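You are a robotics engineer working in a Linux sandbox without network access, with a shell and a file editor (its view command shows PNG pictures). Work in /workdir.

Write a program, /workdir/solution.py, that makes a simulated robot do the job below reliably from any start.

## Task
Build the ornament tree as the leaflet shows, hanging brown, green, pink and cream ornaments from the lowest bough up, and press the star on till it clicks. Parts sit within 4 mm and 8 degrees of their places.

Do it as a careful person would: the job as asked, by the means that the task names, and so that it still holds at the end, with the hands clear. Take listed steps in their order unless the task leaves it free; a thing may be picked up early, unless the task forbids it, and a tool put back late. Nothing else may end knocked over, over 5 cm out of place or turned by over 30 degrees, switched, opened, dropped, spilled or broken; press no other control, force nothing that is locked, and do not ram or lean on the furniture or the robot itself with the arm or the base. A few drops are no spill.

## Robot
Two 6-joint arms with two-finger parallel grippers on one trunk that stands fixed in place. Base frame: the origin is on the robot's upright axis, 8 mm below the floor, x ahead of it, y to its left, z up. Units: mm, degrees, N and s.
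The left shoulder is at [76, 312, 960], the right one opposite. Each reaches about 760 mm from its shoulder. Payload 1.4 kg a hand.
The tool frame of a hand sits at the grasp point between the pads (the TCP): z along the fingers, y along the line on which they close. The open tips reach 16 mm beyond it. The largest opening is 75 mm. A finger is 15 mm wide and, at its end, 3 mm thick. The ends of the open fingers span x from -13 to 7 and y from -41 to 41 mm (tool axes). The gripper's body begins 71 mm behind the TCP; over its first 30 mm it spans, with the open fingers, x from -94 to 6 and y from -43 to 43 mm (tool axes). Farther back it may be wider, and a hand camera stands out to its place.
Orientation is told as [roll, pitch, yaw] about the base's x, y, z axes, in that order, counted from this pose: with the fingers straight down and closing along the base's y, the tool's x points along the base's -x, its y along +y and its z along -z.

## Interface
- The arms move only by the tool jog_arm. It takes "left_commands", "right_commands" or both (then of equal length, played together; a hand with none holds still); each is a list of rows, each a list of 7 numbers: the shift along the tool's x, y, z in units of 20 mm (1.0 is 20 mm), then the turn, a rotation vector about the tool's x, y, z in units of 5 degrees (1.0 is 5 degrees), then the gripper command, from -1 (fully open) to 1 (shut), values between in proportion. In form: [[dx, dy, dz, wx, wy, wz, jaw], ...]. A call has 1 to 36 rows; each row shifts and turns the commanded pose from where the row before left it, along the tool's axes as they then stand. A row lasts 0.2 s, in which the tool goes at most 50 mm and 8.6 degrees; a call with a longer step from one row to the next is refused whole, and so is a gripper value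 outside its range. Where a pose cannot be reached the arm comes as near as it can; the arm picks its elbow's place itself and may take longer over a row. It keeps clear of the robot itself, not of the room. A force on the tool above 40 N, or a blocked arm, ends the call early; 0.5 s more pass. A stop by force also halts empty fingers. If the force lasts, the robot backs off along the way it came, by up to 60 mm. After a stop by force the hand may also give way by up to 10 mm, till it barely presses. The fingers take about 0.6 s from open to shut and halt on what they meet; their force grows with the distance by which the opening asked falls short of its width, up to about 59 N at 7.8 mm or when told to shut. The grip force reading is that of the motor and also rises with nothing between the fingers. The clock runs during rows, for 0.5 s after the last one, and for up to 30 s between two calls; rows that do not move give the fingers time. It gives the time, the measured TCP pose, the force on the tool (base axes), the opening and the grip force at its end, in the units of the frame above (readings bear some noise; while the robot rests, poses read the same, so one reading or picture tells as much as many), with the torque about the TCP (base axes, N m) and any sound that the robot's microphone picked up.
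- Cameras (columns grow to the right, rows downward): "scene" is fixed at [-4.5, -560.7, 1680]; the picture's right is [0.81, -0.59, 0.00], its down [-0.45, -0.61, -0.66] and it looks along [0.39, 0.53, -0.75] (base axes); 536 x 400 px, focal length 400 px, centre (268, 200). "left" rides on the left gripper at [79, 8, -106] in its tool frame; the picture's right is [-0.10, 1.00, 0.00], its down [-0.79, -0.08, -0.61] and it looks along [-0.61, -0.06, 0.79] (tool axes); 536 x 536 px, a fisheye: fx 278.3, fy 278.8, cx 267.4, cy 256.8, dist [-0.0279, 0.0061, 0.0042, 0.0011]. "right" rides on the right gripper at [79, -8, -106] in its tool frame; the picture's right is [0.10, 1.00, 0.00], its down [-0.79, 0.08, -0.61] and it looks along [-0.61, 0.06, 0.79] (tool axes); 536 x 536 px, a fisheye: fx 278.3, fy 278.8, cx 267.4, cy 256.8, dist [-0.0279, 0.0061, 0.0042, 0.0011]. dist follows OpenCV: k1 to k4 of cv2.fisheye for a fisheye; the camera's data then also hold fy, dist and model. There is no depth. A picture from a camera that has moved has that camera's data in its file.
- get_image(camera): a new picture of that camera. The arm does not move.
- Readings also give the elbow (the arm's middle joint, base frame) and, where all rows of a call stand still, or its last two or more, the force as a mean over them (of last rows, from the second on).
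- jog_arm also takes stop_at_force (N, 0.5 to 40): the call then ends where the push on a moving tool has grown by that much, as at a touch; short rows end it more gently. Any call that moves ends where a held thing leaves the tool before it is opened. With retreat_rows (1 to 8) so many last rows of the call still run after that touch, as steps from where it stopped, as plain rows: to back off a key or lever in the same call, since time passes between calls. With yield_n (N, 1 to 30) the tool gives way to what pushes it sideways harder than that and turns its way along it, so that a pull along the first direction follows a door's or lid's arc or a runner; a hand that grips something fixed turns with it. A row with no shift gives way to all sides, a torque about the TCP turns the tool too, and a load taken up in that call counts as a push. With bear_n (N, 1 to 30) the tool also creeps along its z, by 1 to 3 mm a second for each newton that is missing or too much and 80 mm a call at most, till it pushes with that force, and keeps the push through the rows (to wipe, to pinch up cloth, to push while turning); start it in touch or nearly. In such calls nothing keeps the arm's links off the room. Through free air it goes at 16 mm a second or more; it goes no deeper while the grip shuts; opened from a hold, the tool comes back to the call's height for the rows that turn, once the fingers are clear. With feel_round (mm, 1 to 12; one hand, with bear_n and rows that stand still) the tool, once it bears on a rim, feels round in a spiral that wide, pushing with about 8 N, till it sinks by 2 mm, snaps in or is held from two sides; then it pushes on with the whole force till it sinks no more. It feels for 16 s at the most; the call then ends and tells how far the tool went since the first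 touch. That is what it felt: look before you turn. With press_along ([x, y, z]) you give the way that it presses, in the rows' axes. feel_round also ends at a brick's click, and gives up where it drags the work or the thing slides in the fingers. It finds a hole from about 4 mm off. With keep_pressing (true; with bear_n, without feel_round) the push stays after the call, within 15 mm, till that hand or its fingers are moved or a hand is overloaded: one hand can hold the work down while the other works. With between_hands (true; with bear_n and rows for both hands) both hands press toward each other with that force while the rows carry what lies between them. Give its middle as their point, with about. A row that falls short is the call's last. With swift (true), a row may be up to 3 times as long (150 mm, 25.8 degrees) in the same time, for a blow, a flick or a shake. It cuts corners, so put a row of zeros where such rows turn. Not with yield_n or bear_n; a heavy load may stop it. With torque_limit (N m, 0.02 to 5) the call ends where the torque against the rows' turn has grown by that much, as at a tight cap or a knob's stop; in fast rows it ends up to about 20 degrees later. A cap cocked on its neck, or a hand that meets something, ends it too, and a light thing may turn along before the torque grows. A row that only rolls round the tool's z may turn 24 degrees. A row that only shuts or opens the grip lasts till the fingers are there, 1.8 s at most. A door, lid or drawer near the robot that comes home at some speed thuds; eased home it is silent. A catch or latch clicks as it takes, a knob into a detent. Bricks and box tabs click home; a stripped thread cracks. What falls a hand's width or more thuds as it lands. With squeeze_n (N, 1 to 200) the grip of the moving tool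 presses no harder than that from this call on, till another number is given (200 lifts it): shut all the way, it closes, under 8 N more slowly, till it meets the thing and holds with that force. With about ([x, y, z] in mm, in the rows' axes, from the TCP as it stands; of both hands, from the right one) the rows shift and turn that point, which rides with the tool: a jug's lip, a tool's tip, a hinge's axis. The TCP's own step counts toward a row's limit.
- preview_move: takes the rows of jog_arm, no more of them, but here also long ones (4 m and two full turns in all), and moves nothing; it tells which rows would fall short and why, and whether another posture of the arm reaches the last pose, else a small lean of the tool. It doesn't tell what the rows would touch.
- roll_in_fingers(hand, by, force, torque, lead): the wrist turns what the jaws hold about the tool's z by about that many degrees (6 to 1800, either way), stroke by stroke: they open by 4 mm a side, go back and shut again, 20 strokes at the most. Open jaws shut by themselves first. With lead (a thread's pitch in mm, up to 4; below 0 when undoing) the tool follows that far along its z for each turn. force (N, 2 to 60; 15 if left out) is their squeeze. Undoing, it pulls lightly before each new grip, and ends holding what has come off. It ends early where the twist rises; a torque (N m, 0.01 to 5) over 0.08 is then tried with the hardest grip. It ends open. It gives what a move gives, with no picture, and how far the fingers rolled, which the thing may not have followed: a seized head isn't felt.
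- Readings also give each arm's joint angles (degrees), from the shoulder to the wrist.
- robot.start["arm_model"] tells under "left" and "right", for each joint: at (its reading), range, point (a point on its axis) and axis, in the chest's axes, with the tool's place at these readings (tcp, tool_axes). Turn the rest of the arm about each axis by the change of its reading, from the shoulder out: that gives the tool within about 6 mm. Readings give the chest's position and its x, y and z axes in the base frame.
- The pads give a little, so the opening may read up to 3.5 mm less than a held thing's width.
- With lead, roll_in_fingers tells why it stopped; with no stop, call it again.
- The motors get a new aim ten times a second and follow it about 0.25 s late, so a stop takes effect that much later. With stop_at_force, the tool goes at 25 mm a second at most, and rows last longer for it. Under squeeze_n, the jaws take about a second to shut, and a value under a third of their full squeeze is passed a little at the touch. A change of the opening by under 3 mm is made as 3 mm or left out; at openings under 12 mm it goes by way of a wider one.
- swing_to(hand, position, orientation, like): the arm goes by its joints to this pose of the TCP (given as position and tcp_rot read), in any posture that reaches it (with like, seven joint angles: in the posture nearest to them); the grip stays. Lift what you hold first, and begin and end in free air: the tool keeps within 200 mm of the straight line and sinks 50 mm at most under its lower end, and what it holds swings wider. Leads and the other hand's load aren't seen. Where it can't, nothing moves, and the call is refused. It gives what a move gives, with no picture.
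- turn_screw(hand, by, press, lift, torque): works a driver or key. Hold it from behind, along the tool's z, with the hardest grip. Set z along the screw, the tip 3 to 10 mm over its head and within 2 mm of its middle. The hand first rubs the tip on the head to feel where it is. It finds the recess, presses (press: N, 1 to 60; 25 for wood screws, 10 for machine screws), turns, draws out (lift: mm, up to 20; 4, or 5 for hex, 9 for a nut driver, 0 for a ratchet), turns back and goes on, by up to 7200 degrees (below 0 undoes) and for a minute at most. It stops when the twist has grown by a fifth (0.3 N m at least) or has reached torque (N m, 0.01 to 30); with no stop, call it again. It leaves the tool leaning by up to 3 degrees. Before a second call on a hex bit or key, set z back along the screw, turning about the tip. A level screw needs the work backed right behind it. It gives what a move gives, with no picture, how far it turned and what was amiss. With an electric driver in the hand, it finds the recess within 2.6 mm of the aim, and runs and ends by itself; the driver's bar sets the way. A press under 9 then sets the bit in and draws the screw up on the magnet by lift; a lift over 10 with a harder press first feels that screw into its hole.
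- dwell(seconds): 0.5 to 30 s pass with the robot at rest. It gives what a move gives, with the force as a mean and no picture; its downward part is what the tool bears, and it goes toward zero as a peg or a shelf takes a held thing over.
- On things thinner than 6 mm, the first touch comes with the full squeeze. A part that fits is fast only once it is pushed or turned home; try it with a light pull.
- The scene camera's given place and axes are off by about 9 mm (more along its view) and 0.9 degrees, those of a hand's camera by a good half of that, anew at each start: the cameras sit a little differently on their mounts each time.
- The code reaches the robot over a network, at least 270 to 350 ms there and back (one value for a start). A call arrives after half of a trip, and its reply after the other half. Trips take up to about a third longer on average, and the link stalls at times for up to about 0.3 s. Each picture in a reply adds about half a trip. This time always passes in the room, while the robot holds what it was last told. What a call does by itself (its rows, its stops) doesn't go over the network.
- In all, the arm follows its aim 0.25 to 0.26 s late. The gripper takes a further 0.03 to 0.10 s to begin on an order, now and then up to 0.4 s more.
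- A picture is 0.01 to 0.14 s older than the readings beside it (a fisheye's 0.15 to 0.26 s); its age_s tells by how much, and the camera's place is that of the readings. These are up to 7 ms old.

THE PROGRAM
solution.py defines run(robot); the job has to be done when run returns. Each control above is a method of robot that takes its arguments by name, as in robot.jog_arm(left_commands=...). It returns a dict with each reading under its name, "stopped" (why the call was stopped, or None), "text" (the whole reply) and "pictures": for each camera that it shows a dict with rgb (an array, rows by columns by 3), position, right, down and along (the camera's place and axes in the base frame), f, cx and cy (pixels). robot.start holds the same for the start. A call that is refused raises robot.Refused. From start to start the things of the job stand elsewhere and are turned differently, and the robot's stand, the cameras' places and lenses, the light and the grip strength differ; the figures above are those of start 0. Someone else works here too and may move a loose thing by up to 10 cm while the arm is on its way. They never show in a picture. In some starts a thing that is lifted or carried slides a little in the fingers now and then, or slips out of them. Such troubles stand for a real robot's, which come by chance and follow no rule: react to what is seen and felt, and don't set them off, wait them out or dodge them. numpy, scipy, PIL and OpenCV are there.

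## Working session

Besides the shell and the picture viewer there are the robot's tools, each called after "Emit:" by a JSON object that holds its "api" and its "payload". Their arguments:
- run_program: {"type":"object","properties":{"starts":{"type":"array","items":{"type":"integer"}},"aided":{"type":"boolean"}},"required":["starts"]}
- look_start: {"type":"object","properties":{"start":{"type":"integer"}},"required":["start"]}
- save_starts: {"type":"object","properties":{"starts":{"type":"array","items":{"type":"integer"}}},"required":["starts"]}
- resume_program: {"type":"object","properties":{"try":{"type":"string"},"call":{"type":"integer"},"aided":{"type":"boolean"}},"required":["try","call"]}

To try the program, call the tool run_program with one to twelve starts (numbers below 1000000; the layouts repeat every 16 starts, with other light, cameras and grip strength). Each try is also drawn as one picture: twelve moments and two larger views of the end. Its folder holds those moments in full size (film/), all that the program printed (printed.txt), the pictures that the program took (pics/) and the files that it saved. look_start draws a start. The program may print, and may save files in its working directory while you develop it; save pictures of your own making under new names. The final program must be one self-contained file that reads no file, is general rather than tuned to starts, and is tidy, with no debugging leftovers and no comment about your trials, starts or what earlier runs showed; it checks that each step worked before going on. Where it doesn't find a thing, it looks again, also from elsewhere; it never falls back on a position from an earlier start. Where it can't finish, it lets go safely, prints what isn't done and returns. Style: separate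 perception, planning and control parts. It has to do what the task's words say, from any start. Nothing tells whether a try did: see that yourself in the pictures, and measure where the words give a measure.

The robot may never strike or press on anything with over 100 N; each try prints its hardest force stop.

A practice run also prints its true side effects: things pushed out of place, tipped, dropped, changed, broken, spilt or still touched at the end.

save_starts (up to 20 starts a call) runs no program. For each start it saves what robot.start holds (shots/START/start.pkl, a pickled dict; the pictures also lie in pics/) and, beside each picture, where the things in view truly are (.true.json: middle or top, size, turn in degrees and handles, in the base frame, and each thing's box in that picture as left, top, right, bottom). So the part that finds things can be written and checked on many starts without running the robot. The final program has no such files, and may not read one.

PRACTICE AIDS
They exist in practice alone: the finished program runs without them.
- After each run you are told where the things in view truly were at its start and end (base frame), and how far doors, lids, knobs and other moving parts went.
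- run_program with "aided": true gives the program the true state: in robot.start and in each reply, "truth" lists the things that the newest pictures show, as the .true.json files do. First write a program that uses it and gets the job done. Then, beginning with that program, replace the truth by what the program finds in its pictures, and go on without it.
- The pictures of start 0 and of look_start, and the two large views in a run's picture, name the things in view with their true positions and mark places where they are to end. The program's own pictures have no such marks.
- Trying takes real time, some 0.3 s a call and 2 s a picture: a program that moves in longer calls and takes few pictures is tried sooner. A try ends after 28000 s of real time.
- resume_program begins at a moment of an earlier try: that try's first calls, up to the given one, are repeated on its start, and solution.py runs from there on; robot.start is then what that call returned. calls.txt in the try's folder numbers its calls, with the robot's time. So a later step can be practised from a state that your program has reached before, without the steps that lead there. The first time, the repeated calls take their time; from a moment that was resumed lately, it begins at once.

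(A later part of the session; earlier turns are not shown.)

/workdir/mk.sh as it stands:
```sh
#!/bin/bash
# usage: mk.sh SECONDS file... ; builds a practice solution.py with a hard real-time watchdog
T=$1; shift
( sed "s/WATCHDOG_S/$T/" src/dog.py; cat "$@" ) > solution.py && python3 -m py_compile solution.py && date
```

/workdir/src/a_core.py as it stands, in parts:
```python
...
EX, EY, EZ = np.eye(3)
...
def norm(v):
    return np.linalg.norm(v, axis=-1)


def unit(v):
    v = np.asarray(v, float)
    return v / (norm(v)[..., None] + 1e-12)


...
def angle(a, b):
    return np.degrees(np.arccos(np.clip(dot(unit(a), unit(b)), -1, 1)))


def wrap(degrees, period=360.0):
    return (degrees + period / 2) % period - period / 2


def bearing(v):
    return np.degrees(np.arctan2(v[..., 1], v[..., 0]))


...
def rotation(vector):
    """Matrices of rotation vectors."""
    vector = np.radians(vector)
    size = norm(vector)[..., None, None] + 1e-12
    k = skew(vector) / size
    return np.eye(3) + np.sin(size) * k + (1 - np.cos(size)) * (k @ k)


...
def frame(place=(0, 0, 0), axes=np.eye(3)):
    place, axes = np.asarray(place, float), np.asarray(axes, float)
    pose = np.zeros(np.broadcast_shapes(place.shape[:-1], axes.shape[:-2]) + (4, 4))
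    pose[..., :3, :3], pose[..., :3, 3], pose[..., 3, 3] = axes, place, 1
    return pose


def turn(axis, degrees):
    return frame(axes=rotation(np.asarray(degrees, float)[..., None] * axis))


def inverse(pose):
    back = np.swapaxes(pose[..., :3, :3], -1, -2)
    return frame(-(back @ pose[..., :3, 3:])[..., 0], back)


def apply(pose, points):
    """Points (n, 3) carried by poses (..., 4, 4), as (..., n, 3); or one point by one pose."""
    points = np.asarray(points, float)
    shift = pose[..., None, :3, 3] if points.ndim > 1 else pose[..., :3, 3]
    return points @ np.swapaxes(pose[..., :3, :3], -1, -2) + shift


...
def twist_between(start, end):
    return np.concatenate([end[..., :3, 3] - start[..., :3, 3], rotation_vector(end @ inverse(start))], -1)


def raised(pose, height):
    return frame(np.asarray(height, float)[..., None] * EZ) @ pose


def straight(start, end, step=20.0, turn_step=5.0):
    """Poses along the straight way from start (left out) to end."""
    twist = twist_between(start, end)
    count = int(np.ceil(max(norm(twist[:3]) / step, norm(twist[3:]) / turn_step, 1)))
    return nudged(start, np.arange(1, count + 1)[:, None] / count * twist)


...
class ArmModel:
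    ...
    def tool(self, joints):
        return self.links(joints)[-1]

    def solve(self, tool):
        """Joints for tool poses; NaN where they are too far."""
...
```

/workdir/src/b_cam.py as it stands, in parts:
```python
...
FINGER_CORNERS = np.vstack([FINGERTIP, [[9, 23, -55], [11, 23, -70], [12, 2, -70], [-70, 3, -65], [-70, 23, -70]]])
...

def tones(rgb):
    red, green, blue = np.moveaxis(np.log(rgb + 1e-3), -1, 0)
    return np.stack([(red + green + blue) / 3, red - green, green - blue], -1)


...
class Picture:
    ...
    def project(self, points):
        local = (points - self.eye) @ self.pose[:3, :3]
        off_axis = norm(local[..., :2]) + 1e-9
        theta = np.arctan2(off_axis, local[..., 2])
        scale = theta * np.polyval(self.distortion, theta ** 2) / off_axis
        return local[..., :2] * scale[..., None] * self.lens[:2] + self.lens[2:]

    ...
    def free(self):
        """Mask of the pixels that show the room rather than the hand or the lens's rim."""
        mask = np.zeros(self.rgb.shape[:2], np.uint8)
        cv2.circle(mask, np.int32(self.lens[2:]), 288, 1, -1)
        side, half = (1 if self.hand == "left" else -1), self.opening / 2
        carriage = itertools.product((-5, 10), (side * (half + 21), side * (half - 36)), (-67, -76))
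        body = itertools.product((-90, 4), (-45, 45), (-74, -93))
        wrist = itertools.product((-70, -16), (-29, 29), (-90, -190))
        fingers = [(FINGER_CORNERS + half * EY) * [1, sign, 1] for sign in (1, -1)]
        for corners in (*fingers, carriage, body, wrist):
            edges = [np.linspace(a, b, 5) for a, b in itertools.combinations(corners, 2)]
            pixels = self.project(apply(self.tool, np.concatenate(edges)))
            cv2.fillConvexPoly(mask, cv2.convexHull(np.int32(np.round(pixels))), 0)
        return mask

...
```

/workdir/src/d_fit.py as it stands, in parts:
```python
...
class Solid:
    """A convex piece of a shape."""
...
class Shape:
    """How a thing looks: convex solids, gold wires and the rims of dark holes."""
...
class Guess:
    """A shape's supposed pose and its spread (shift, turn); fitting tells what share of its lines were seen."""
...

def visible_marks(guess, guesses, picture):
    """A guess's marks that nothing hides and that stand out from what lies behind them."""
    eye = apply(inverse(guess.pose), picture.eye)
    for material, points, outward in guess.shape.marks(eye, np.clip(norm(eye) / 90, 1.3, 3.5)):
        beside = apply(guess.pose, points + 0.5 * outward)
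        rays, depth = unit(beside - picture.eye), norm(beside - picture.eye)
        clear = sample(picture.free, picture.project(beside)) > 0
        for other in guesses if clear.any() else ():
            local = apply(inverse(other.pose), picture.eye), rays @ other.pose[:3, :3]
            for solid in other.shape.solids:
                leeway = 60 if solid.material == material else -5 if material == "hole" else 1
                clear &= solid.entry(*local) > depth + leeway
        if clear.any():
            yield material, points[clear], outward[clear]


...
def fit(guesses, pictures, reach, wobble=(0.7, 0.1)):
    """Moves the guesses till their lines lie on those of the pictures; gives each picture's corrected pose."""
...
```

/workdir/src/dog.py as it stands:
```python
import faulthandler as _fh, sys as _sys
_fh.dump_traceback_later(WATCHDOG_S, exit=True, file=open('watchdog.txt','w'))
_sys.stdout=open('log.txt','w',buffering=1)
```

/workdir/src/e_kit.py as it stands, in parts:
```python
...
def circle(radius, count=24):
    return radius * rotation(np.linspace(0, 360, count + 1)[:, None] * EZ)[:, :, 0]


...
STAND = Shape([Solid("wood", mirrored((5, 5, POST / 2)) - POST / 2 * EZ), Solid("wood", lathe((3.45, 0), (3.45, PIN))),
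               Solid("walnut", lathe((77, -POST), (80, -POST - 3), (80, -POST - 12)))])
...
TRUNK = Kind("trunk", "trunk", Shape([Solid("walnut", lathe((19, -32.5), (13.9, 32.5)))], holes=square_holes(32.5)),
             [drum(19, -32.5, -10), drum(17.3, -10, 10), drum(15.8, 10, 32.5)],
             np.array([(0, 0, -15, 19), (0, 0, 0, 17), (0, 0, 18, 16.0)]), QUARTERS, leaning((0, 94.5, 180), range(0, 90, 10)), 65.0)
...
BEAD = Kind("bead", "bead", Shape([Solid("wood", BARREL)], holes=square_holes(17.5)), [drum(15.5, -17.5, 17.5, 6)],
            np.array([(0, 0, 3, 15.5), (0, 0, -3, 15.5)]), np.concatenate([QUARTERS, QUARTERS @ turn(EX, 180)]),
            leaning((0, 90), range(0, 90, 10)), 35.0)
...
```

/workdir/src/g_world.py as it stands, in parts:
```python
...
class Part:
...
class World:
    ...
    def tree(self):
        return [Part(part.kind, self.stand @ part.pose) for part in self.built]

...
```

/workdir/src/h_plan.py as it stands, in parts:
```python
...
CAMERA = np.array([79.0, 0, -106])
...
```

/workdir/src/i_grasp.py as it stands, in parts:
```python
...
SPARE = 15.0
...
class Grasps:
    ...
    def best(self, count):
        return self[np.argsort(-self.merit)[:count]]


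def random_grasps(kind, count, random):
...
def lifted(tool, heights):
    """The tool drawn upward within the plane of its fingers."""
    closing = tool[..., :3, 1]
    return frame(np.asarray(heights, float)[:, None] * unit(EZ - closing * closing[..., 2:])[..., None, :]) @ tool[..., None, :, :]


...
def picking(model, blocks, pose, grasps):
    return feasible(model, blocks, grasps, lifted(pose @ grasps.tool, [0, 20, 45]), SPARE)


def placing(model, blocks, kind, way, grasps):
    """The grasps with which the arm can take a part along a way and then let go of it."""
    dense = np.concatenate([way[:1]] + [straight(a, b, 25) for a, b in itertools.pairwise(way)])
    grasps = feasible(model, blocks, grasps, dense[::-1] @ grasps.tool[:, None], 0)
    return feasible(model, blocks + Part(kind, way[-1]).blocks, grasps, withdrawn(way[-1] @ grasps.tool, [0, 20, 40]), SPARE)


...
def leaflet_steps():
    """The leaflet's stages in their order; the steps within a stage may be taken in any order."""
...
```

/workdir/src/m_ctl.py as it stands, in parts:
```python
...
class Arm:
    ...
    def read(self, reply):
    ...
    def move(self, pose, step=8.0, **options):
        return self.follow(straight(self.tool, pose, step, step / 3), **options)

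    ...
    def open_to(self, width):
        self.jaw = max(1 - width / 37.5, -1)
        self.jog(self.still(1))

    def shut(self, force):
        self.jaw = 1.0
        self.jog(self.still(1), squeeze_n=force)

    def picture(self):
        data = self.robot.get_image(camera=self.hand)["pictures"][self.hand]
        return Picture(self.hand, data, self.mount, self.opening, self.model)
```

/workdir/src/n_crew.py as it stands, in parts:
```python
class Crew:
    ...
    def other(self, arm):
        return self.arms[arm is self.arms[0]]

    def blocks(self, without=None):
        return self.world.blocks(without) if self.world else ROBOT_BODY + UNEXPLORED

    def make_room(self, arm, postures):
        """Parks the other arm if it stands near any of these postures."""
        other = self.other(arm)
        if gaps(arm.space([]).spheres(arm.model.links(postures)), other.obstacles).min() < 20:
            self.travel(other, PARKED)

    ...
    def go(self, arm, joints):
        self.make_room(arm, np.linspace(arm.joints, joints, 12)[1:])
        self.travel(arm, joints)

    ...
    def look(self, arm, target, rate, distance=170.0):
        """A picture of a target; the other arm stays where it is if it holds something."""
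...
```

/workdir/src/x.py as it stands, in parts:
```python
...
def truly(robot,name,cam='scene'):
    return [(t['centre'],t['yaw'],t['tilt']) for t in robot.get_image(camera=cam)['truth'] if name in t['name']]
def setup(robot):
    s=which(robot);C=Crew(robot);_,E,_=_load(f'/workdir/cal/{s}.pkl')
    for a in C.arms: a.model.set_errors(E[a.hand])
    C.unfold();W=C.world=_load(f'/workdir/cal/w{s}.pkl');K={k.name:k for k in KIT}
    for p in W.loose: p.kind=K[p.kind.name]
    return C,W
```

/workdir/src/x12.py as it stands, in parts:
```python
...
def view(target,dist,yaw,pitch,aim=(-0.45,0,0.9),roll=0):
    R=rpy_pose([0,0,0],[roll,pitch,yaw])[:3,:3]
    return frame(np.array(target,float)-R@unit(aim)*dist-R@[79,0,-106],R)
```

Emit:
{"api": "run_program", "payload": {"starts": [13], "aided": true}}

```text
start 13: the program ran to its end; ended at 61 s after 34 calls; force stops 0; side effects: none; picture: runs/009_start13/film.png
truly, at the start (base frame, mm): ornament tree stand middle [400.0, 168.0, 877.0], turned 136.0 degrees; turned trunk middle [423.0, 3.0, 799.0], turned 74.0 degrees; longest fir bough middle [489.0, 530.0, 782.0], turned -79.0 degrees; little brown paper ball middle [335.0, -207.0, 805.0], turned -114.0 degrees; little brown paper ball middle [338.0, -329.0, 767.0], turned 143.0 degrees; trunk bead middle [420.0, -214.0, 784.0], turned -94.0 degrees; long fir bough middle [427.0, 518.0, 782.0], turned -79.0 degrees; little green paper ball middle [419.0, -322.0, 767.0], turned 177.0 degrees; little green paper ball middle [335.0, 6.0, 805.0], turned 3.0 degrees; trunk bead middle [485.0, -219.0, 784.0], turned -94.0 degrees; short fir bough middle [365.0, 506.0, 782.0], turned -79.0 degrees; little pink paper drop middle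 [505.0, -45.0, 805.0], turned -94.0 degrees; little pink paper drop middle [499.0, -125.0, 805.0], turned -94.0 degrees; trunk bead middle [549.0, -224.0, 784.0], turned -94.0 degrees; shortest fir bough middle [293.0, 548.0, 782.0], turned -79.0 degrees; little cream paper drop middle [578.0, -51.0, 805.0], turned -94.0 degrees
truly, at the end (base frame, mm): ornament tree stand middle [396.0, 172.0, 877.0], turned 136.0 degrees; turned trunk middle [423.0, 3.0, 799.0], turned 74.0 degrees; longest fir bough middle [489.0, 530.0, 782.0], turned -79.0 degrees; little brown paper ball middle [335.0, -207.0, 805.0], turned -114.0 degrees; little brown paper ball middle [338.0, -329.0, 767.0], turned 143.0 degrees; trunk bead middle [420.0, -214.0, 784.0], turned -94.0 degrees; long fir bough middle [427.0, 518.0, 782.0], turned -79.0 degrees; little green paper ball middle [419.0, -322.0, 767.0], turned 177.0 degrees; little green paper ball middle [335.0, 6.0, 805.0], turned 3.0 degrees; trunk bead middle [485.0, -219.0, 784.0], turned -94.0 degrees; short fir bough middle [365.0, 506.0, 782.0], turned -79.0 degrees; little pink paper drop middle [505.0, -45.0, 805.0], turned -94.0 degrees; little pink paper drop middle [499.0, -125.0, 805.0], turned -94.0 degrees; trunk bead middle [549.0, -224.0, 784.0], turned -94.0 degrees; little cream paper drop middle [578.0, -51.0, 805.0], turned -94.0 degrees; little cream paper drop middle [572.0, -130.0, 805.0], turned -94.0 degrees
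```

```bash
cd /workdir && cat $(ls -d runs/* | tail -1)/log.txt | cut -c1-700
```

```text
  2 l n5  [ 268.2  448.4 1063.7] F [-1. -2. -2.] w 75.1   
  4 r n5  [ 240.7 -473.2 1064.3] F [ 0.  0. -2.] w 75.1   
  6 l n6  [ 219.5  431.7 1102.2] F [-0.  1. -1.] w 75.1   
  8 r n6  [ 221.2 -431.6 1102.9] F [ 0. -2.  1.] w 75.1   
<class 'list'> [{'name': 'ornament tree stand', 'centre': [400.0, 168.0, 877.0], 'size': [160.0, 160.0, 257.0], 'yaw': 136.0, 'tilt': 0, 'foot_top_z': [749.0, 1006.0]}, {'name': 'turned trunk', 'centre': [423.0, 3.0, 799.0], 'size': [38.0, 38.0, 65.0], 'yaw': 74.0, 'tilt': 0, 'foot_top_z': [767.0, 832.0]}, {'name': 'longest fir bough', 'centre': [489.0, 530.0, 782.0], 'size': [250.0, 26.0, 14.0], 'yaw': -79.0, '
  9 l n1  [ 219.   431.6 1102.1] F [ 0. -0. -2.] w 24.8   
  10 r n1  [ 221.1 -431.9 1102.6] F [-0. -0. -2.] w 40.0   
  15 l n18  [ 428.9  -15.5 1129.9] F [-1.  1.  0.] w 24.8   
  21 r n27  [ 408.6  -79.3 1141.1] F [-1. -0. -0.] w 40.0   
  23 r n4  [ 418.   -51.2 1135.2] F [-1. -2. -1.] w 40.0   
30 [12.12] [ 0.53 -0.29  0.7   0.03  0.33 -0.47]
  24 r n2  [ 423.7  -37.4 1133.7] F [-2. -1. -1.] w 40.0   
15 [8.66] [-0.13 -0.19 -0.42 -0.31  0.23 -0.1 ]
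  25 r n2  [ 429.   -24.1 1131.9] F [-2. -1. -1.] w 40.0   
0 [5.03] [-0.4   0.37 -1.25 -0.15 -0.11  0.31]
time_s: 25.1
left_position: [432.3, -15.1, 1130.8]
left_tcp_rot: [-75.7, -46.2, 8.8]
left_force: [-0.4, 0.9, -0.6]
left_torque: [-0.02, 0.02, 0.01]
left_grip_width: 24.8
left_grasp_force: 0.0
left_joint angles: [24.1, 8.2, 0.0, 98.3, -2.4, 44.2, 32.6]
left_elbow: [113.1, 275.8, 1221.1]
right_position: [428.7, -19.5, 1142.9]
right_tcp_rot: [-79.4, -39.9, 154.1]
right_force: [-2.4, -0.8, -1.4]
right_torque: [0.03, 0.01, 0.05]
right_grip_width: 40.0
right_grasp_force: 0.0
right_joint angles: [26.1, -5.9, 0.0, 112.7, -5.4, 45.7, -57.6]
right_elbow: [53.1, -303.0, 1222.9]
right joints allow a turn about the tool's z of: [170.0, -60.0]
chest position: [0.0, -0.1, 960.1]
chest axes: [[1.0, 0.0, 0.0], [0.0, 1.0, 0.0], [0.0, 0.0, 1.0]]
  28 r n8  [ 409.1  -78.7 1140.6] F [2. 2. 3.] w 40.0   
  35 r n27  [ 222.6 -431.9 1104. ] F [ 0.  0. -2.] w 40.0   
  39 l n18  [362.5 199.5 946.3] F [ 0. -0.  1.] w 24.8   
  41 l n7  [394.1 166.7 928.7] F [-3.  1.  2.] w 24.8   
[([400.0, 168.0, 877.0], 136.0, 0)]
  44 l n1 {'squeeze_n': 20} [397.2 168.4 929.7] F [0. 0. 0.] w 10.0   
[([400.0, 168.0, 877.0], 136.0, 0)]
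  47 l n6 {'stop_at_force': 15} [392.7 170.8 931.2] F [ 3. -1. -6.] w 10.0   
[([396.0, 170.0, 877.0], 137.0, 0)]
  49 l n4  [396.1 167.5 931. ] F [-2.  5.  0.] w 10.0   
  50 l n2 {'stop_at_force': 15} [397.1 167.9 931. ] F [-6.  2.  2.] w 10.0   
[([399.0, 168.0, 878.0], 137.0, 1)]
  52 l n3 {'stop_at_force': 15} [399.3 168.7 931.3] F [-3.  0.  1.] w 10.0   
[([400.0, 168.0, 879.0], 136.0, 2)]
  54 l n4 {'stop_at_force': 15} [400.4 171.5 931.6] F [-3. -0.  1.] w 10.0   
[([400.0, 169.0, 879.0], 136.0, 2)]
  56 l n4 {'stop_at_force': 15} [398.9 167.5 931.1] F [-0.  4.  3.] w 10.0   
[([400.0, 168.0, 879.0], 136.0, 2)]
time_s: 56.5
left_position: [401.9, 166.3, 932.9]
left_tcp_rot: [5.2, -71.1, -50.3]
left_force: [-0.4, 3.8, 3.1]
left_torque: [0.03, 0.21, -0.07]
left_grip_width: 10.0
left_grasp_force: 33.4
left_joint angles: [8.0, -8.3, 0.0, 152.7, -31.4, 55.5, -15.3]
left_elbow: [42.1, 302.0, 1221.0]
right_position: [229.7, -434.0, 1108.3]
right_tcp_rot: [-14.9, -32.8, -6.6]
right_force: [1.6, -0.8, -0.1]
right_torque: [0.01, -0.01, 0.03]
right_grip_width: 40.0
right_grasp_force: 0.1
right_joint angles: [-34.5, -28.3, 0.0, 99.8, 72.8, 88.9, -23.2]
right_elbow: [-27.1, -240.0, 1192.9]
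left joints allow a turn about the tool's z of: [100.0, -130.0]
chest position: [-0.1, -0.0, 960.1]
chest axes: [[1.0, 0.0, 0.0001], [0.0, 1.0, -0.0001], [-0.0001, 0.0001, 1.0]]
  58 l n1  [401.  169.  932.7] F [ 2.  1. -1.] w 30.0   
  60 l n7  [362.6 200.5 946.4] F [-0. -2. -0.] w 30.0   
```

```bash
cd /workdir
python3 - <<'EOF'
p='src/b_cam.py';s=open(p).read()
a=s.index("        side, half = (1 if self.hand");b=s.index("            edges = [np.linspace")
s=s[:a]+"        for corners in hand_pieces(self.hand, self.opening):\n"+s[b:]
s=s.replace('''def tones(rgb):''','''def hand_pieces(hand, opening):
    """Corners of the convex pieces of a gripper that block a camera's view."""
    side, half = (1 if hand == "left" else -1), opening / 2
    spans = [((-5, 10), (side * (half + 21), side * (half - 36)), (-67, -76)),
             ((-90, 4), (-45, 45), (-74, -93)), ((-70, -16), (-29, 29), (-90, -190))]
    fingers = [(FINGER_CORNERS + half * EY) * [1, sign, 1] for sign in (1, -1)]
    return fingers + [np.array(list(itertools.product(*span))) for span in spans]


def tones(rgb):''')
open(p,'w').write(s)
p='src/d_fit.py';s=open(p).read()
s=s.replace('''def visible_marks(''','''def hand_screen(picture):
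    """The hand that took a picture, as a thing that hides others."""
    return Guess(Shape([Solid("", corners) for corners in hand_pieces(picture.hand, picture.opening)]), picture.tool)


def visible_marks(''')
open(p,'w').write(s)
EOF
cat >> src/x.py <<'EOF'
NS=[0]
def shot(gs,views,c,half=45,name=''):
    ims=[]
    for p in views:
        u=p.project(c);h=half*278/norm(c-p.eye);s=-150/h;M=np.array([[s,0,150-s*u[0]],[0,s,150-s*u[1]]]);im=cv2.warpAffine(cv2.convertScaleAbs(p.rgb[...,::-1],alpha=1.3),M,(300,300),flags=cv2.INTER_CUBIC)
        for k,g in enumerate(gs):
            for m in visible_marks(g,gs,p):
                for x in p.project(apply(g.pose,m[1]))*s+M[:,2]: cv2.circle(im,tuple(int(v) for v in np.round(x*4)),3,[(0,0,255),(255,255,0),(255,0,255),(0,255,0)][k%4],-1,cv2.LINE_AA,2)
        cv2.putText(im,f'{NS[0]} {name} {p.hand[0]}',(3,14),0,0.45,(255,255,255));ims.append(im)
    cv2.imwrite(f'd{NS[0]:03d}.png',np.hstack(ims));print('shot',NS[0],name,[(round(g.support,2),{k:round(float(v),2) for k,v in g.seen.items()}) for g in gs if g.seen]);NS[0]+=1
EOF
cat > src/e6.py <<'EOF'
def run(robot):
    C,W=setup(robot);L,R=C.arms;rng=np.random.default_rng(0)
    tr=lambda n,c=None:print('TRUE',n,sorted(truly(robot,n),key=lambda t:norm(t[0]-W.stand[:3,3]))[:1])
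    ty=[t for t in robot.start['truth'] if 'stand' in t['name']][0]['yaw']
    P=[]
    for a,az in ((L,180),(L,120),(R,-120)):
        P.append(C.look(a,W.stand[:3,3],lambda d:-angle(d,rotation(az*EZ)@[1,0,0.5])/20,150))
    gs=[Guess(STAND,W.stand@turn(EZ,y),(4,4,4,1,1,20)) for y in (0,30,60)];vs=[fit([g],P,5,(1.5,.3)) for g in gs];k=int(np.argmax([g.support for g in gs]))
    shot([gs[k]],vs[k],W.stand[:3,3]);print([(g.support,wrap(bearing(g.pose[:3,0])-ty,90)) for g in gs])
    W.stand=frame(gs[k].pose[:3,3])@turn(EZ,ty)
    for st in sum(leaflet_steps(),[])[:6]:
        k=st.kind;opts=[];print('=====',k.name)
        def plan(a,p):
            g=picking(a.model,W.blocks(p),p.pose,random_grasps(k,4000,rng));o=[]
            for al in k.alike:
                f=placing(a.model,W.blocks(p),k,W.stand@st.way@al,g).best(1)
                if len(f): o.append((f.merit[0],a,p,f,al))
            return o
        for a in C.arms:
            for p in W.loose:
                if p.kind is k: opts+=plan(a,p)
        _,a,p,f,al=max(opts,key=lambda o:o[0]);b=C.other(a)
        P=[C.look(a,p.place,lambda d:-angle(d,EZ)/30)];d0=unit(P[0].eye-p.place);P.append(C.look(a,p.place,lambda d:np.minimum(angle(d,d0),50)/15))
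        gs=[Guess(k.shape,p.pose@turn(EZ,y),(4,4,3,2,2,20)) for y in ((0,30,60) if k in (TRUNK,BEAD) else (0,))];vs=[fit([g],P,5) for g in gs];i=int(np.argmax([g.support for g in gs]))
        shot([gs[i]],vs[i],p.place,name=k.name);print(twist_between(p.pose,gs[i].pose),[bearing(g.pose[:3,0]) for g in gs]);p.pose=gs[i].pose
        _,a,p,f,al=max(plan(a,p),key=lambda o:o[0]);G=f.tool[0];print('grasp',G[:3,3],G[:3,2],f.merit)
        a.open_to(f.width[0]+SPARE);C.go(a,a.model.solve(lifted(p.pose@G,[45])[0]))
        g=Guess(k.shape,p.pose,(2,2,1,1,1,2));v=fit([g],[a.picture()],4,(.01,.01));shot([g],v,p.place,name='hover');print(twist_between(p.pose,g.pose));p.pose=g.pose
        a.move(p.pose@G,rest=1);print('err',twist_between(a.tool,p.pose@G));a.move(p.pose@G);print('err',twist_between(a.tool,p.pose@G));a.shut(5 if k.family=='ornament' else 25);print(a.reply[a.hand+'_grasp_force'])
        a.load=Part(k,inverse(G));W.loose.remove(p);a.move(raised(a.tool,45))
        way=st.way@al;C.go(a,a.model.solve(W.stand@way[0]@inverse(a.load.pose)))
        def measure(pb,name):
            pa=a.picture();gs=[Guess(k.shape,pa.tool@a.load.pose,(2,2,2,3,3,6)),Guess(STAND,W.stand,(3,3,3,1,1,.5)),hand_screen(pa)]+[Guess(q.kind.shape,q.pose,(3,3,3,2,2,3)) for q in W.tree[-2:]]
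            v=fit(gs,[pa,pb],5,(2,.4));shot(gs,v,gs[0].pose[:3,3],name=name);fix=pa.tool@inverse(v[0].tool);new=inverse(v[0].tool)@gs[0].pose
            print('inhand',twist_between(a.load.pose,new),'stand',twist_between(W.stand,fix@gs[1].pose),'rel',twist_between(way[0],inverse(gs[1].pose)@gs[0].pose));a.load.pose=new;return fix@gs[1].pose
        c=(W.stand@way[0])[:3,3];d0=unit((apply(a.tool,CAMERA)-c)*[1,1,0])
        pb=C.look(b,c+(20 if k.family!='bough' else 5)*EZ,lambda d:-abs(d@d0)*2-abs(d[:,2]-0.7)*2);S=measure(pb,'carry')
        a.move(S@way[0]@inverse(a.load.pose),rest=1);S=measure(b.picture(),'again');tr(k.name.split()[0]);tr('stand')
        T=S@way@inverse(a.load.pose)
        if k.family=='ornament':
            a.move(T[1],4);a.move(T[2],3);measure(b.picture(),'hook')
        else:
            a.move(raised(T[1],3),4);a.move(raised(T[1],-15),2);print('left',twist_between(a.tool,raised(T[1],-15)));measure(b.picture(),'in');tr(k.name.split()[0]);tr('stand')
            for y in (6,-6,12,-12):
                if a.tool[2,3]<T[1][2,3]-7: break
                a.move(S@turn(EZ,y)@inverse(S)@raised(T[1],-12),3);print('wiggle',y,twist_between(a.tool,raised(T[1],-15)))
            if a.tool[2,3]>T[1][2,3]-7: return
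            C.make_room(a,a.model.solve(straight(a.tool,T[2])));a.move(T[2],8);print('left',twist_between(a.tool,T[2]))
        a.open_to(a.opening+SPARE);a.load=None;W.built.append(Part(k,way[-1]));a.move(a.tool@frame(-45*EZ));tr(k.name.split()[0]);tr('stand')
EOF
cat > dm.py <<'EOF'
import sys,glob,cv2,numpy as np
d=sys.argv[1] if not sys.argv[1]=='-' else sorted(glob.glob('runs/*'))[-1]
fs=sorted(glob.glob(d+'/d[0-9]*.png'));sel=sys.argv[2:]
if sel: fs=[f for x in sel for f in (fs[int(x.split(':')[0] or 0):int(x.split(':')[1] or 9999)] if ':' in x else [fs[int(x)]])]
t=[im[:,k:k+300] for im in map(cv2.imread,fs) for k in range(0,im.shape[1],300)][:30];n=min(6,len(t));t+=[0*t[0]]*(-len(t)%n)
cv2.imwrite('v/d.png',np.vstack([np.hstack(t[k:k+n]) for k in range(0,len(t),n)]))
EOF
./mk.sh 1200 src/[a-z]_*.py src/x.py src/e6.py
```

```text
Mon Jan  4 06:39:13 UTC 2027
```

Emit:
{"api": "run_program", "payload": {"starts": [13], "aided": true}}

```text
start 13: the program crashed; ended at 230 s after 109 calls; force stops 0; side effects: none; picture: runs/010_start13/film.png
truly, at the start (base frame, mm): ornament tree stand middle [400.0, 168.0, 877.0], turned 136.0 degrees; turned trunk middle [423.0, 3.0, 799.0], turned 74.0 degrees; longest fir bough middle [489.0, 530.0, 782.0], turned -79.0 degrees; little brown paper ball middle [335.0, -207.0, 805.0], turned -114.0 degrees; little brown paper ball middle [338.0, -329.0, 767.0], turned 143.0 degrees; trunk bead middle [420.0, -214.0, 784.0], turned -94.0 degrees; long fir bough middle [427.0, 518.0, 782.0], turned -79.0 degrees; little green paper ball middle [419.0, -322.0, 767.0], turned 177.0 degrees; little green paper ball middle [335.0, 6.0, 805.0], turned 3.0 degrees; trunk bead middle [485.0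, -219.0, 784.0], turned -94.0 degrees; short fir bough middle [365.0, 506.0, 782.0], turned -79.0 degrees; little pink paper drop middle [505.0, -45.0, 805.0], turned -94.0 degrees; little pink paper drop middle [499.0, -125.0, 805.0], turned -94.0 degrees; trunk bead middle [549.0, -224.0, 784.0], turned -94.0 degrees; shortest fir bough middle [293.0, 548.0, 782.0], turned -79.0 degrees; little cream paper drop middle [578.0, -51.0, 805.0], turned -94.0 degrees
truly, at the end (base frame, mm): ornament tree stand middle [400.0, 168.0, 877.0], turned 136.0 degrees; turned trunk middle [400.0, 167.0, 803.0], turned 46.0 degrees; longest fir bough middle [486.0, 525.0, 782.0], turned -80.0 degrees; little brown paper ball middle [318.0, 242.0, 787.0], turned 132.0 degrees; little brown paper ball middle [338.0, -329.0, 767.0], turned 143.0 degrees; trunk bead middle [420.0, -214.0, 784.0], turned -94.0 degrees; long fir bough middle [419.0, 514.0, 782.0], turned -79.0 degrees; little green paper ball middle [419.0, -322.0, 767.0], turned 177.0 degrees; little green paper ball middle [335.0, 6.0, 805.0], turned 3.0 degrees; trunk bead middle [485.0, -219.0, 784.0], turned -94.0 degrees; short fir bough middle [362.0, 503.0, 782.0], turned -80.0 degrees; little pink paper drop middle [505.0, -45.0, 805.0], turned -94.0 degrees; little pink paper drop middle [499.0, -125.0, 805.0], turned -94.0 degrees; trunk bead middle [549.0, -224.0, 784.0], turned -94.0 degrees; shortest fir bough middle [292.0, 546.0, 782.0], turned -79.0 degrees; little cream paper drop middle [578.0, -51.0, 805.0], turned -94.0 degrees
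Traceback (most recent call last):
  File "solution.py", line 1568, in run
    _,a,p,f,al=max(opts,key=lambda o:o[0]);b=C.other(a)
               ~~~^^^^^^^^^^^^^^^^^^^^^^^^
ValueError: max() iterable argument is empty
```

```bash
cd /workdir; cat $(ls -d runs/* | tail -1)/log.txt | sed 's/np.float64//g' | cut -c1-260; tail -5 $(ls -d runs/* | tail -1)/printed.txt; python3 dm.py -
```

```text
  2 l n5  [ 268.2  448.4 1063.7] F [-1. -2. -2.] w 75.1   
  4 r n5  [ 240.7 -473.2 1064.3] F [ 0.  0. -2.] w 75.1   
  6 l n6  [ 219.5  431.7 1102.2] F [-0.  1. -1.] w 75.1   
  8 r n6  [ 221.2 -431.6 1102.9] F [ 0. -2.  1.] w 75.1   
  11 l n13  [ 388.7  158.7 1053.8] F [-1.  1.  0.] w 75.1   
  14 l n9  [ 430.2  218.2 1050. ] F [-3. -0. -2.] w 75.1   
  20 r n22  [ 386.4  143.6 1082.9] F [ 1. -0.  1.] w 75.1   
shot 0  [((0.92), {'wood': 0.92, 'walnut': 0.89})]
[((0.9187725631768953), (-0.32771935749698855)), ((0.7231329690346083), (24.48584096959688)), ((0.8649122807017544), (-28.659803995445316))]
===== trunk
  27 r n22  [ 222.7 -431.  1100.5] F [ 1. -0.  1.] w 75.1   
  31 l n18  [373.7   7.1 891.2] F [-0.  0.  1.] w 75.1   
  36 l n14  [397.3 -39.9 870.6] F [-0.  2. -1.] w 75.1   
shot 1 trunk [((0.93), {'walnut': 0.94})]
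[ 1.68  0.21  0.87  0.27 -0.03 62.33] [(73.59112049849266), (103.46344199205532), (133.42868213347413)]
grasp [ 1.95  5.03 24.42] [-0.31 -0.8  -0.52] [-0.94]
  38 l n1  [397.5 -40.4 869.7] F [ 1. -3.  0.] w 45.9   
  40 l n4  [414.    0.9 868.5] F [ 1. -2. -1.] w 45.9   
shot 2 hover [((0.92), {'walnut': 0.93})]
[ 0.72  0.81  0.66 -0.01  0.01  0.05]
  42 l n7  [416.2   1.4 827.5] F [ 1. -1.  1.] w 45.9   
err [-1.03  0.36 -2.21  0.05 -0.12 -0.17]
  43 l n1  [415.2   2.4 825.1] F [-0. -0.  1.] w 45.9   
err [ 0.03 -0.64  0.17 -0.11 -0.17 -0.12]
  45 l n1 {'squeeze_n': 25} [414.9   2.5 824.3] F [ 0. -0. -1.] w 30.0   
22.9
  47 l n6  [414.2   2.8 867.8] F [ 0. -1. -2.] w 30.0   
  52 l n18  [ 389.9  163.4 1075.3] F [ 0.  1. -1.] w 30.0   
  57 r n21  [ 454.9  103.9 1115.5] F [3. 0. 0.] w 75.1   
shot 3 carry [((0.86), {'walnut': 0.87}), ((0.98), {'wood': 0.99, 'walnut': 0.97})]
inhand [-0.4  -0.39 -0.6   3.16  0.86 -0.07] stand [ 0.67  2.42  0.45 -0.03  0.23  0.22] rel [-1.74  4.83  2.15  0.89  1.31 -3.24]
  59 l n3  [ 392.4  167.  1072.5] F [-1.  2. -2.] w 30.0   
shot 4 again [((0.88), {'walnut': 0.89}), ((0.98), {'wood': 0.98, 'walnut': 0.97})]
inhand [ 0.05  0.03 -0.14 -0.2  -0.5  -0.29] stand [ 1.08  3.03  0.4  -0.12  0.33  0.22] rel [-0.03  0.55 -0.71 -0.39  0.27  0.28]
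TRUE trunk [([400.0, 167.0, 1048.0], 80.0, 0)]
TRUE stand [([400.0, 168.0, 877.0], 136.0, 0)]
  64 l n7  [ 393.   168.5 1048.4] F [ 0. -1.  2.] w 30.0   
  67 l n10  [ 397.5  170.5 1043.2] F [-4. -1. 10.] w 30.0   
left [ -4.4   -2.9  -12.99  -0.65   3.01  -1.46]
shot 5 in [((0.79), {'walnut': 0.8}), ((0.98), {'wood': 0.99, 'walnut': 0.98})]
inhand [ 0.68 -0.05 -1.91  0.04  9.04  0.  ] stand [ 1.06  2.44  1.39 -0.14  0.62  0.05] rel [ -0.71  -4.55 -30.34   5.8   -0.89   1.74]
TRUE trunk [([404.0, 171.0, 1022.0], 83.0, 6)]
TRUE stand [([400.0, 168.0, 877.0], 136.0, 0)]
  71 l n6  [ 398.1  171.2 1041.8] F [-6.  0. 14.] w 30.0   
wiggle 6 [ -5.03  -3.56 -11.58  -1.23   2.93  -6.37]
  74 l n13  [ 398.1  169.8 1040. ] F [-7. -0. 16.] w 29.7   
wiggle -6 [-5.08 -2.17 -9.72  0.45  1.94  4.04]
  78 l n17  [ 396.4  169.4 1038.4] F [-0.  1. 19.] w 30.0   
wiggle 12 [-3.3  -1.73 -8.17 -1.94  2.23 -7.94]
  84 l n21  [ 396.8  167.8 1035.2] F [-2.  3. 16.] w 30.0   
wiggle -12 [-3.74 -0.1  -5.    2.35  0.32 10.54]
  87 l n27  [354.4 156.6 898. ] F [-0.  0. -2.] w 12.4 stopped in row 14 (left hand): the held thing left the tool; the commanded pose is now the measured one  time_s: 87.4
left_position: [356.5, 154.4, 896.3]
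left_tcp_rot: [4.7, -48.1, 12.5]
left_force: [-0.4, 0.3, -1.5]
left_torque: [0.0, -0.06, 0.02]
left_grip_width: 12.4
left_grasp_force: 0.1
left_joint angles: [40.8, -0.9, 0.0, 133.0, 18.3, 130.1, 44.4]
left_elbow: [72.2, 290.1, 1224.0]
right_position
left [ 37.38  10.57 -77.72   3.08  -8.93   9.49]
  89 l n1  [354.  156.8 897.8] F [ 1. -0. -0.] w 27.5   
  91 l n6  [322.5 144.3 926.3] F [ 2.  0. -2.] w 27.5   
TRUE trunk [([400.0, 168.0, 803.0], 46.0, 0)]
TRUE stand [([400.0, 168.0, 877.0], 136.0, 0)]
===== longest bough
  97 r n21  [ 222.  -431.1 1103. ] F [2. 0. 2.] w 75.1   
  104 l n30  [473.9 571.9 836.5] F [-2. -3. -1.] w 27.5   
  108 l n13  [477.5 509.7 825.9] F [ 2.  1. -1.] w 27.5   
shot 6 longest bough [((0.88), {'fir': 0.85, 'wire': 0.92, 'hole': 0.94})]
[ 1.11  1.06  2.96  0.29 -1.47 -0.31] [(-79.13151031266722)]
grasp [30.46  0.    5.68] [-0.7  -0.   -0.71] [-2.24]
  110 l n1  [477.1 509.8 825.9] F [-0. -0. -1.] w 39.7   
  112 l n6  [494.9 501.6 834.4] F [-4. -1. -1.] w 39.7   
shot 7 hover [((0.69), {'fir': 0.65, 'wire': 0.93})]
[ 0.52 -2.21  0.69 -0.38  0.64 -0.22]
  115 l n7  [492.4 500.4 789.9] F [-1.  1.  1.] w 39.7   
err [ 0.83 -0.66 -1.07 -0.13 -0.05 -0.17]
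  116 l n1  [492.8 499.8 788.3] F [1. 0. 1.] w 39.7   
err [ 0.35 -0.04  0.53 -0.13 -0.06  0.22]
  117 l n1 {'squeeze_n': 25} [493.8 499.9 787.9] F [-4. -0. -0.] w 31.9   
23.2
  120 l n6  [492.2 499.9 831.3] F [-2.  0. -1.] w 0.0 stopped in row 6 (left hand): the held thing left the tool; the commanded pose is now the measured one  time_s: 120.1
left_position: [492.2, 499.7, 828.7]
left_tcp_rot: [4.4, -43.7, 96.4]
left_force: [-2.4, 0.0, -1.0]
left_torque: [0.03, -0.02, -0.02]
left_grip_width: 0.0
left_grasp_force: 0.0
left_joint angles: [-14.7, 51.2, 0.0, 69.3, 57.8, 133.9, 82.8]
left_elbow: [278.0, 356.8, 1125.1]
right_posit
  128 l n36  [ 372.5  186.3 1032.3] F [1. 1. 2.] w 0.0   
  130 l n2  [ 374.5  188.7 1029.2] F [-2.  0. -1.] w 0.0   
  135 r n21  [ 411.3  109.4 1073.6] F [0. 0. 0.] w 75.1   
shot 8 carry [((0.03), {'fir': 0.02, 'wire': 0.0, 'hole': 0.16}), ((0.98), {'wood': 0.96, 'walnut': 0.99}), ((0.21), {'walnut': 0.0, 'hole': 0.45})]
inhand [-2.99  1.65  0.43 -1.89  0.41 -2.63] stand [ 0.97  0.45  1.93  0.03  0.25 -0.04] rel [-1.88 -0.8   0.57  0.53 -0.01  3.2 ]
  137 l n3  [ 373.5  190.5 1027.7] F [-2. -1. -1.] w 0.0   
shot 9 again [((0.04), {'fir': 0.02, 'wire': 0.05, 'hole': 0.16}), ((0.97), {'wood': 0.97, 'walnut': 0.98}), ((0.19), {'walnut': 0.0, 'hole': 0.42})]
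inhand [ 0.65  2.57 -2.58  0.52 -0.89 -0.09] stand [ 1.35  1.98  2.14 -0.07  0.15 -0.03] rel [ 1.24 -1.53  0.41  0.34  0.5  -0.07]
TRUE longest [([486.0, 525.0, 782.0], -80.0, 0)]
TRUE stand [([400.0, 168.0, 877.0], 136.0, 0)]
  142 l n7  [ 373.4  188.2 1003.1] F [2. 1. 1.] w 0.0   
  145 l n10  [373.8 188.3 983.6] F [1. 0. 1.] w 0.0   
left [-0.41  0.29  0.86  0.16  0.31  0.  ]
shot 10 in [((0.03), {'fir': 0.01, 'wire': 0.02, 'hole': 0.22}), ((0.97), {'wood': 0.95, 'walnut': 0.97}), ((0.32), {'walnut': 0.2, 'hole': 0.47})]
inhand [-3.08  2.29 -1.67 -0.91  0.58 -1.18] stand [ 0.71  0.37  2.53 -0.02  0.19 -0.24] rel [ -0.88  -3.69 -40.81  -0.03  -0.15   1.66]
TRUE longest []
TRUE stand [([400.0, 168.0, 877.0], 136.0, 0)]
  152 l n19  [372.2 189.8 839.5] F [-1.  3.  2.] w 0.0   
left [ 0.73 -1.32 -0.01 -0.26  0.08 -0.17]
  154 l n1  [371.  189.7 839. ] F [-0.  0. -1.] w 15.1   
  156 l n6  [350.8 211.5 870.4] F [ 1. -0. -2.] w 15.1   
TRUE longest []
TRUE stand [([400.0, 168.0, 877.0], 136.0, 0)]
===== brown ball
  162 r n20  [ 221.6 -431.2 1101.3] F [ 1. -0.  1.] w 75.1   
  170 l n34  [ 365.4 -136.4  862.5] F [-1.  1.  1.] w 15.1   
  176 l n26  [ 304.3 -164.2  826. ] F [ 0. -0.  1.] w 15.1   
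shot 11 brown ball [((0.59), {'brown': 0.84, 'wood': 0.71, 'wire': 0.07})]
[-0.09  0.23  3.95  2.43 -0.16 28.99] [(-143.8960708514033)]
grasp [ 1.13 -0.93  1.86] [-0.48  0.39 -0.79] [-1.62]
  179 l n1  [ 304.7 -163.9  825.8] F [-0.  0.  0.] w 58.6   
  187 l n36  [ 327.  -202.6  838.4] F [0. 0. 0.] w 58.6   
shot 12 hover [((0.47), {'brown': 0.86, 'wood': 0.22, 'wire': 0.04})]
[-1.44 -0.05  1.39 -0.04 -0.42  1.52]
  190 l n7  [ 325.8 -206.6  791.6] F [ 2. -8. -2.] w 58.6   
err [ 0.27 -0.76  1.88 -0.28 -0.43  0.07]
  191 l n1  [ 325.4 -207.5  792. ] F [-1.  0. -1.] w 58.6   
err [ 0.68  0.13  1.47 -0.26 -0.12  0.13]
  194 l n1 {'squeeze_n': 5} [ 326.2 -208.1  794.8] F [-1.  4.  1.] w 37.5   
5.0
  196 l n6  [ 327.  -207.9  838.2] F [-1.  2.  0.] w 37.8   
  204 l n36  [523.9 473.8 957.6] F [3. 4. 2.] w 37.8   
  208 l n17  [294.8 264.1 802.6] F [-1. -1. -0.] w 37.8   
  214 r n22  [253.2 150.5 914.4] F [0. 0. 1.] w 75.1   
shot 13 carry [((0.54), {'brown': 0.85, 'wood': 0.0, 'wire': 0.29}), ((0.63), {'walnut': 0.56, 'wood': 0.92}), ((0.58), {'walnut': 0.64}), ((0.06), {'fir': 0.0, 'wire': 0.08, 'hole': 0.43})]
inhand [ -0.04   0.66   2.44 -12.68  -3.04 -20.12] stand [ 1.25  1.57  4.15  0.08 -0.02  0.42] rel [ 1.07  3.19 -4.36  2.02 -1.58 23.57]
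  218 l n10  [300.2 264.6 806.7] F [-1.  0.  1.] w 37.8   
shot 14 again [((0.67), {'brown': 0.61, 'wood': 0.36, 'wire': 0.8}), ((0.57), {'wood': 0.87, 'walnut': 0.45}), ((0.56), {'walnut': 0.58}), ((0.04), {'fir': 0.0, 'wire': 0.05, 'hole': 0.41})]
inhand [ 0.43  0.02 -2.1  -5.61  2.05 -5.28] stand [ 2.88 -1.22  3.62  0.71  0.42  0.1 ] rel [-0.27 -0.95 -0.13 -2.85  0.17  7.89]
TRUE brown [([301.0, 260.0, 820.0], 141.0, 1)]
TRUE stand [([400.0, 168.0, 877.0], 136.0, 0)]
  222 l n7  [317.3 247.7 801.9] F [-2. -0.  1.] w 37.8   
  224 l n5  [317.7 246.7 789.9] F [0. 1. 0.] w 37.8   
shot 15 hook [((0.65), {'brown': 0.57, 'wood': 0.18, 'wire': 0.84}), ((0.57), {'wood': 0.85, 'walnut': 0.42}), ((0.76), {'walnut': 0.78}), ((0.04), {'fir': 0.0, 'wire': 0.07, 'hole': 0.43})]
inhand [ 0.55 -0.9  -0.43  0.65 -0.68 -1.21] stand [2.72 1.29 3.13 0.19 0.16 0.07] rel [-23.74   1.02 -14.74   0.89  -1.06   0.44]
  227 l n1  [317.6 246.2 790. ] F [1. 1. 0.] w 52.9   
  229 l n6  [329.  270.8 823.5] F [ 0. -0. -2.] w 52.9   
TRUE brown [([318.0, 242.0, 787.0], 132.0, 0)]
TRUE stand [([400.0, 168.0, 877.0], 136.0, 0)]
===== brown ball
  File "solution.py", line 1568, in run
    _,a,p,f,al=max(opts,key=lambda o:o[0]);b=C.other(a)
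               ~~~^^^^^^^^^^^^^^^^^^^^^^^^
ValueError: max() iterable argument is empty
```

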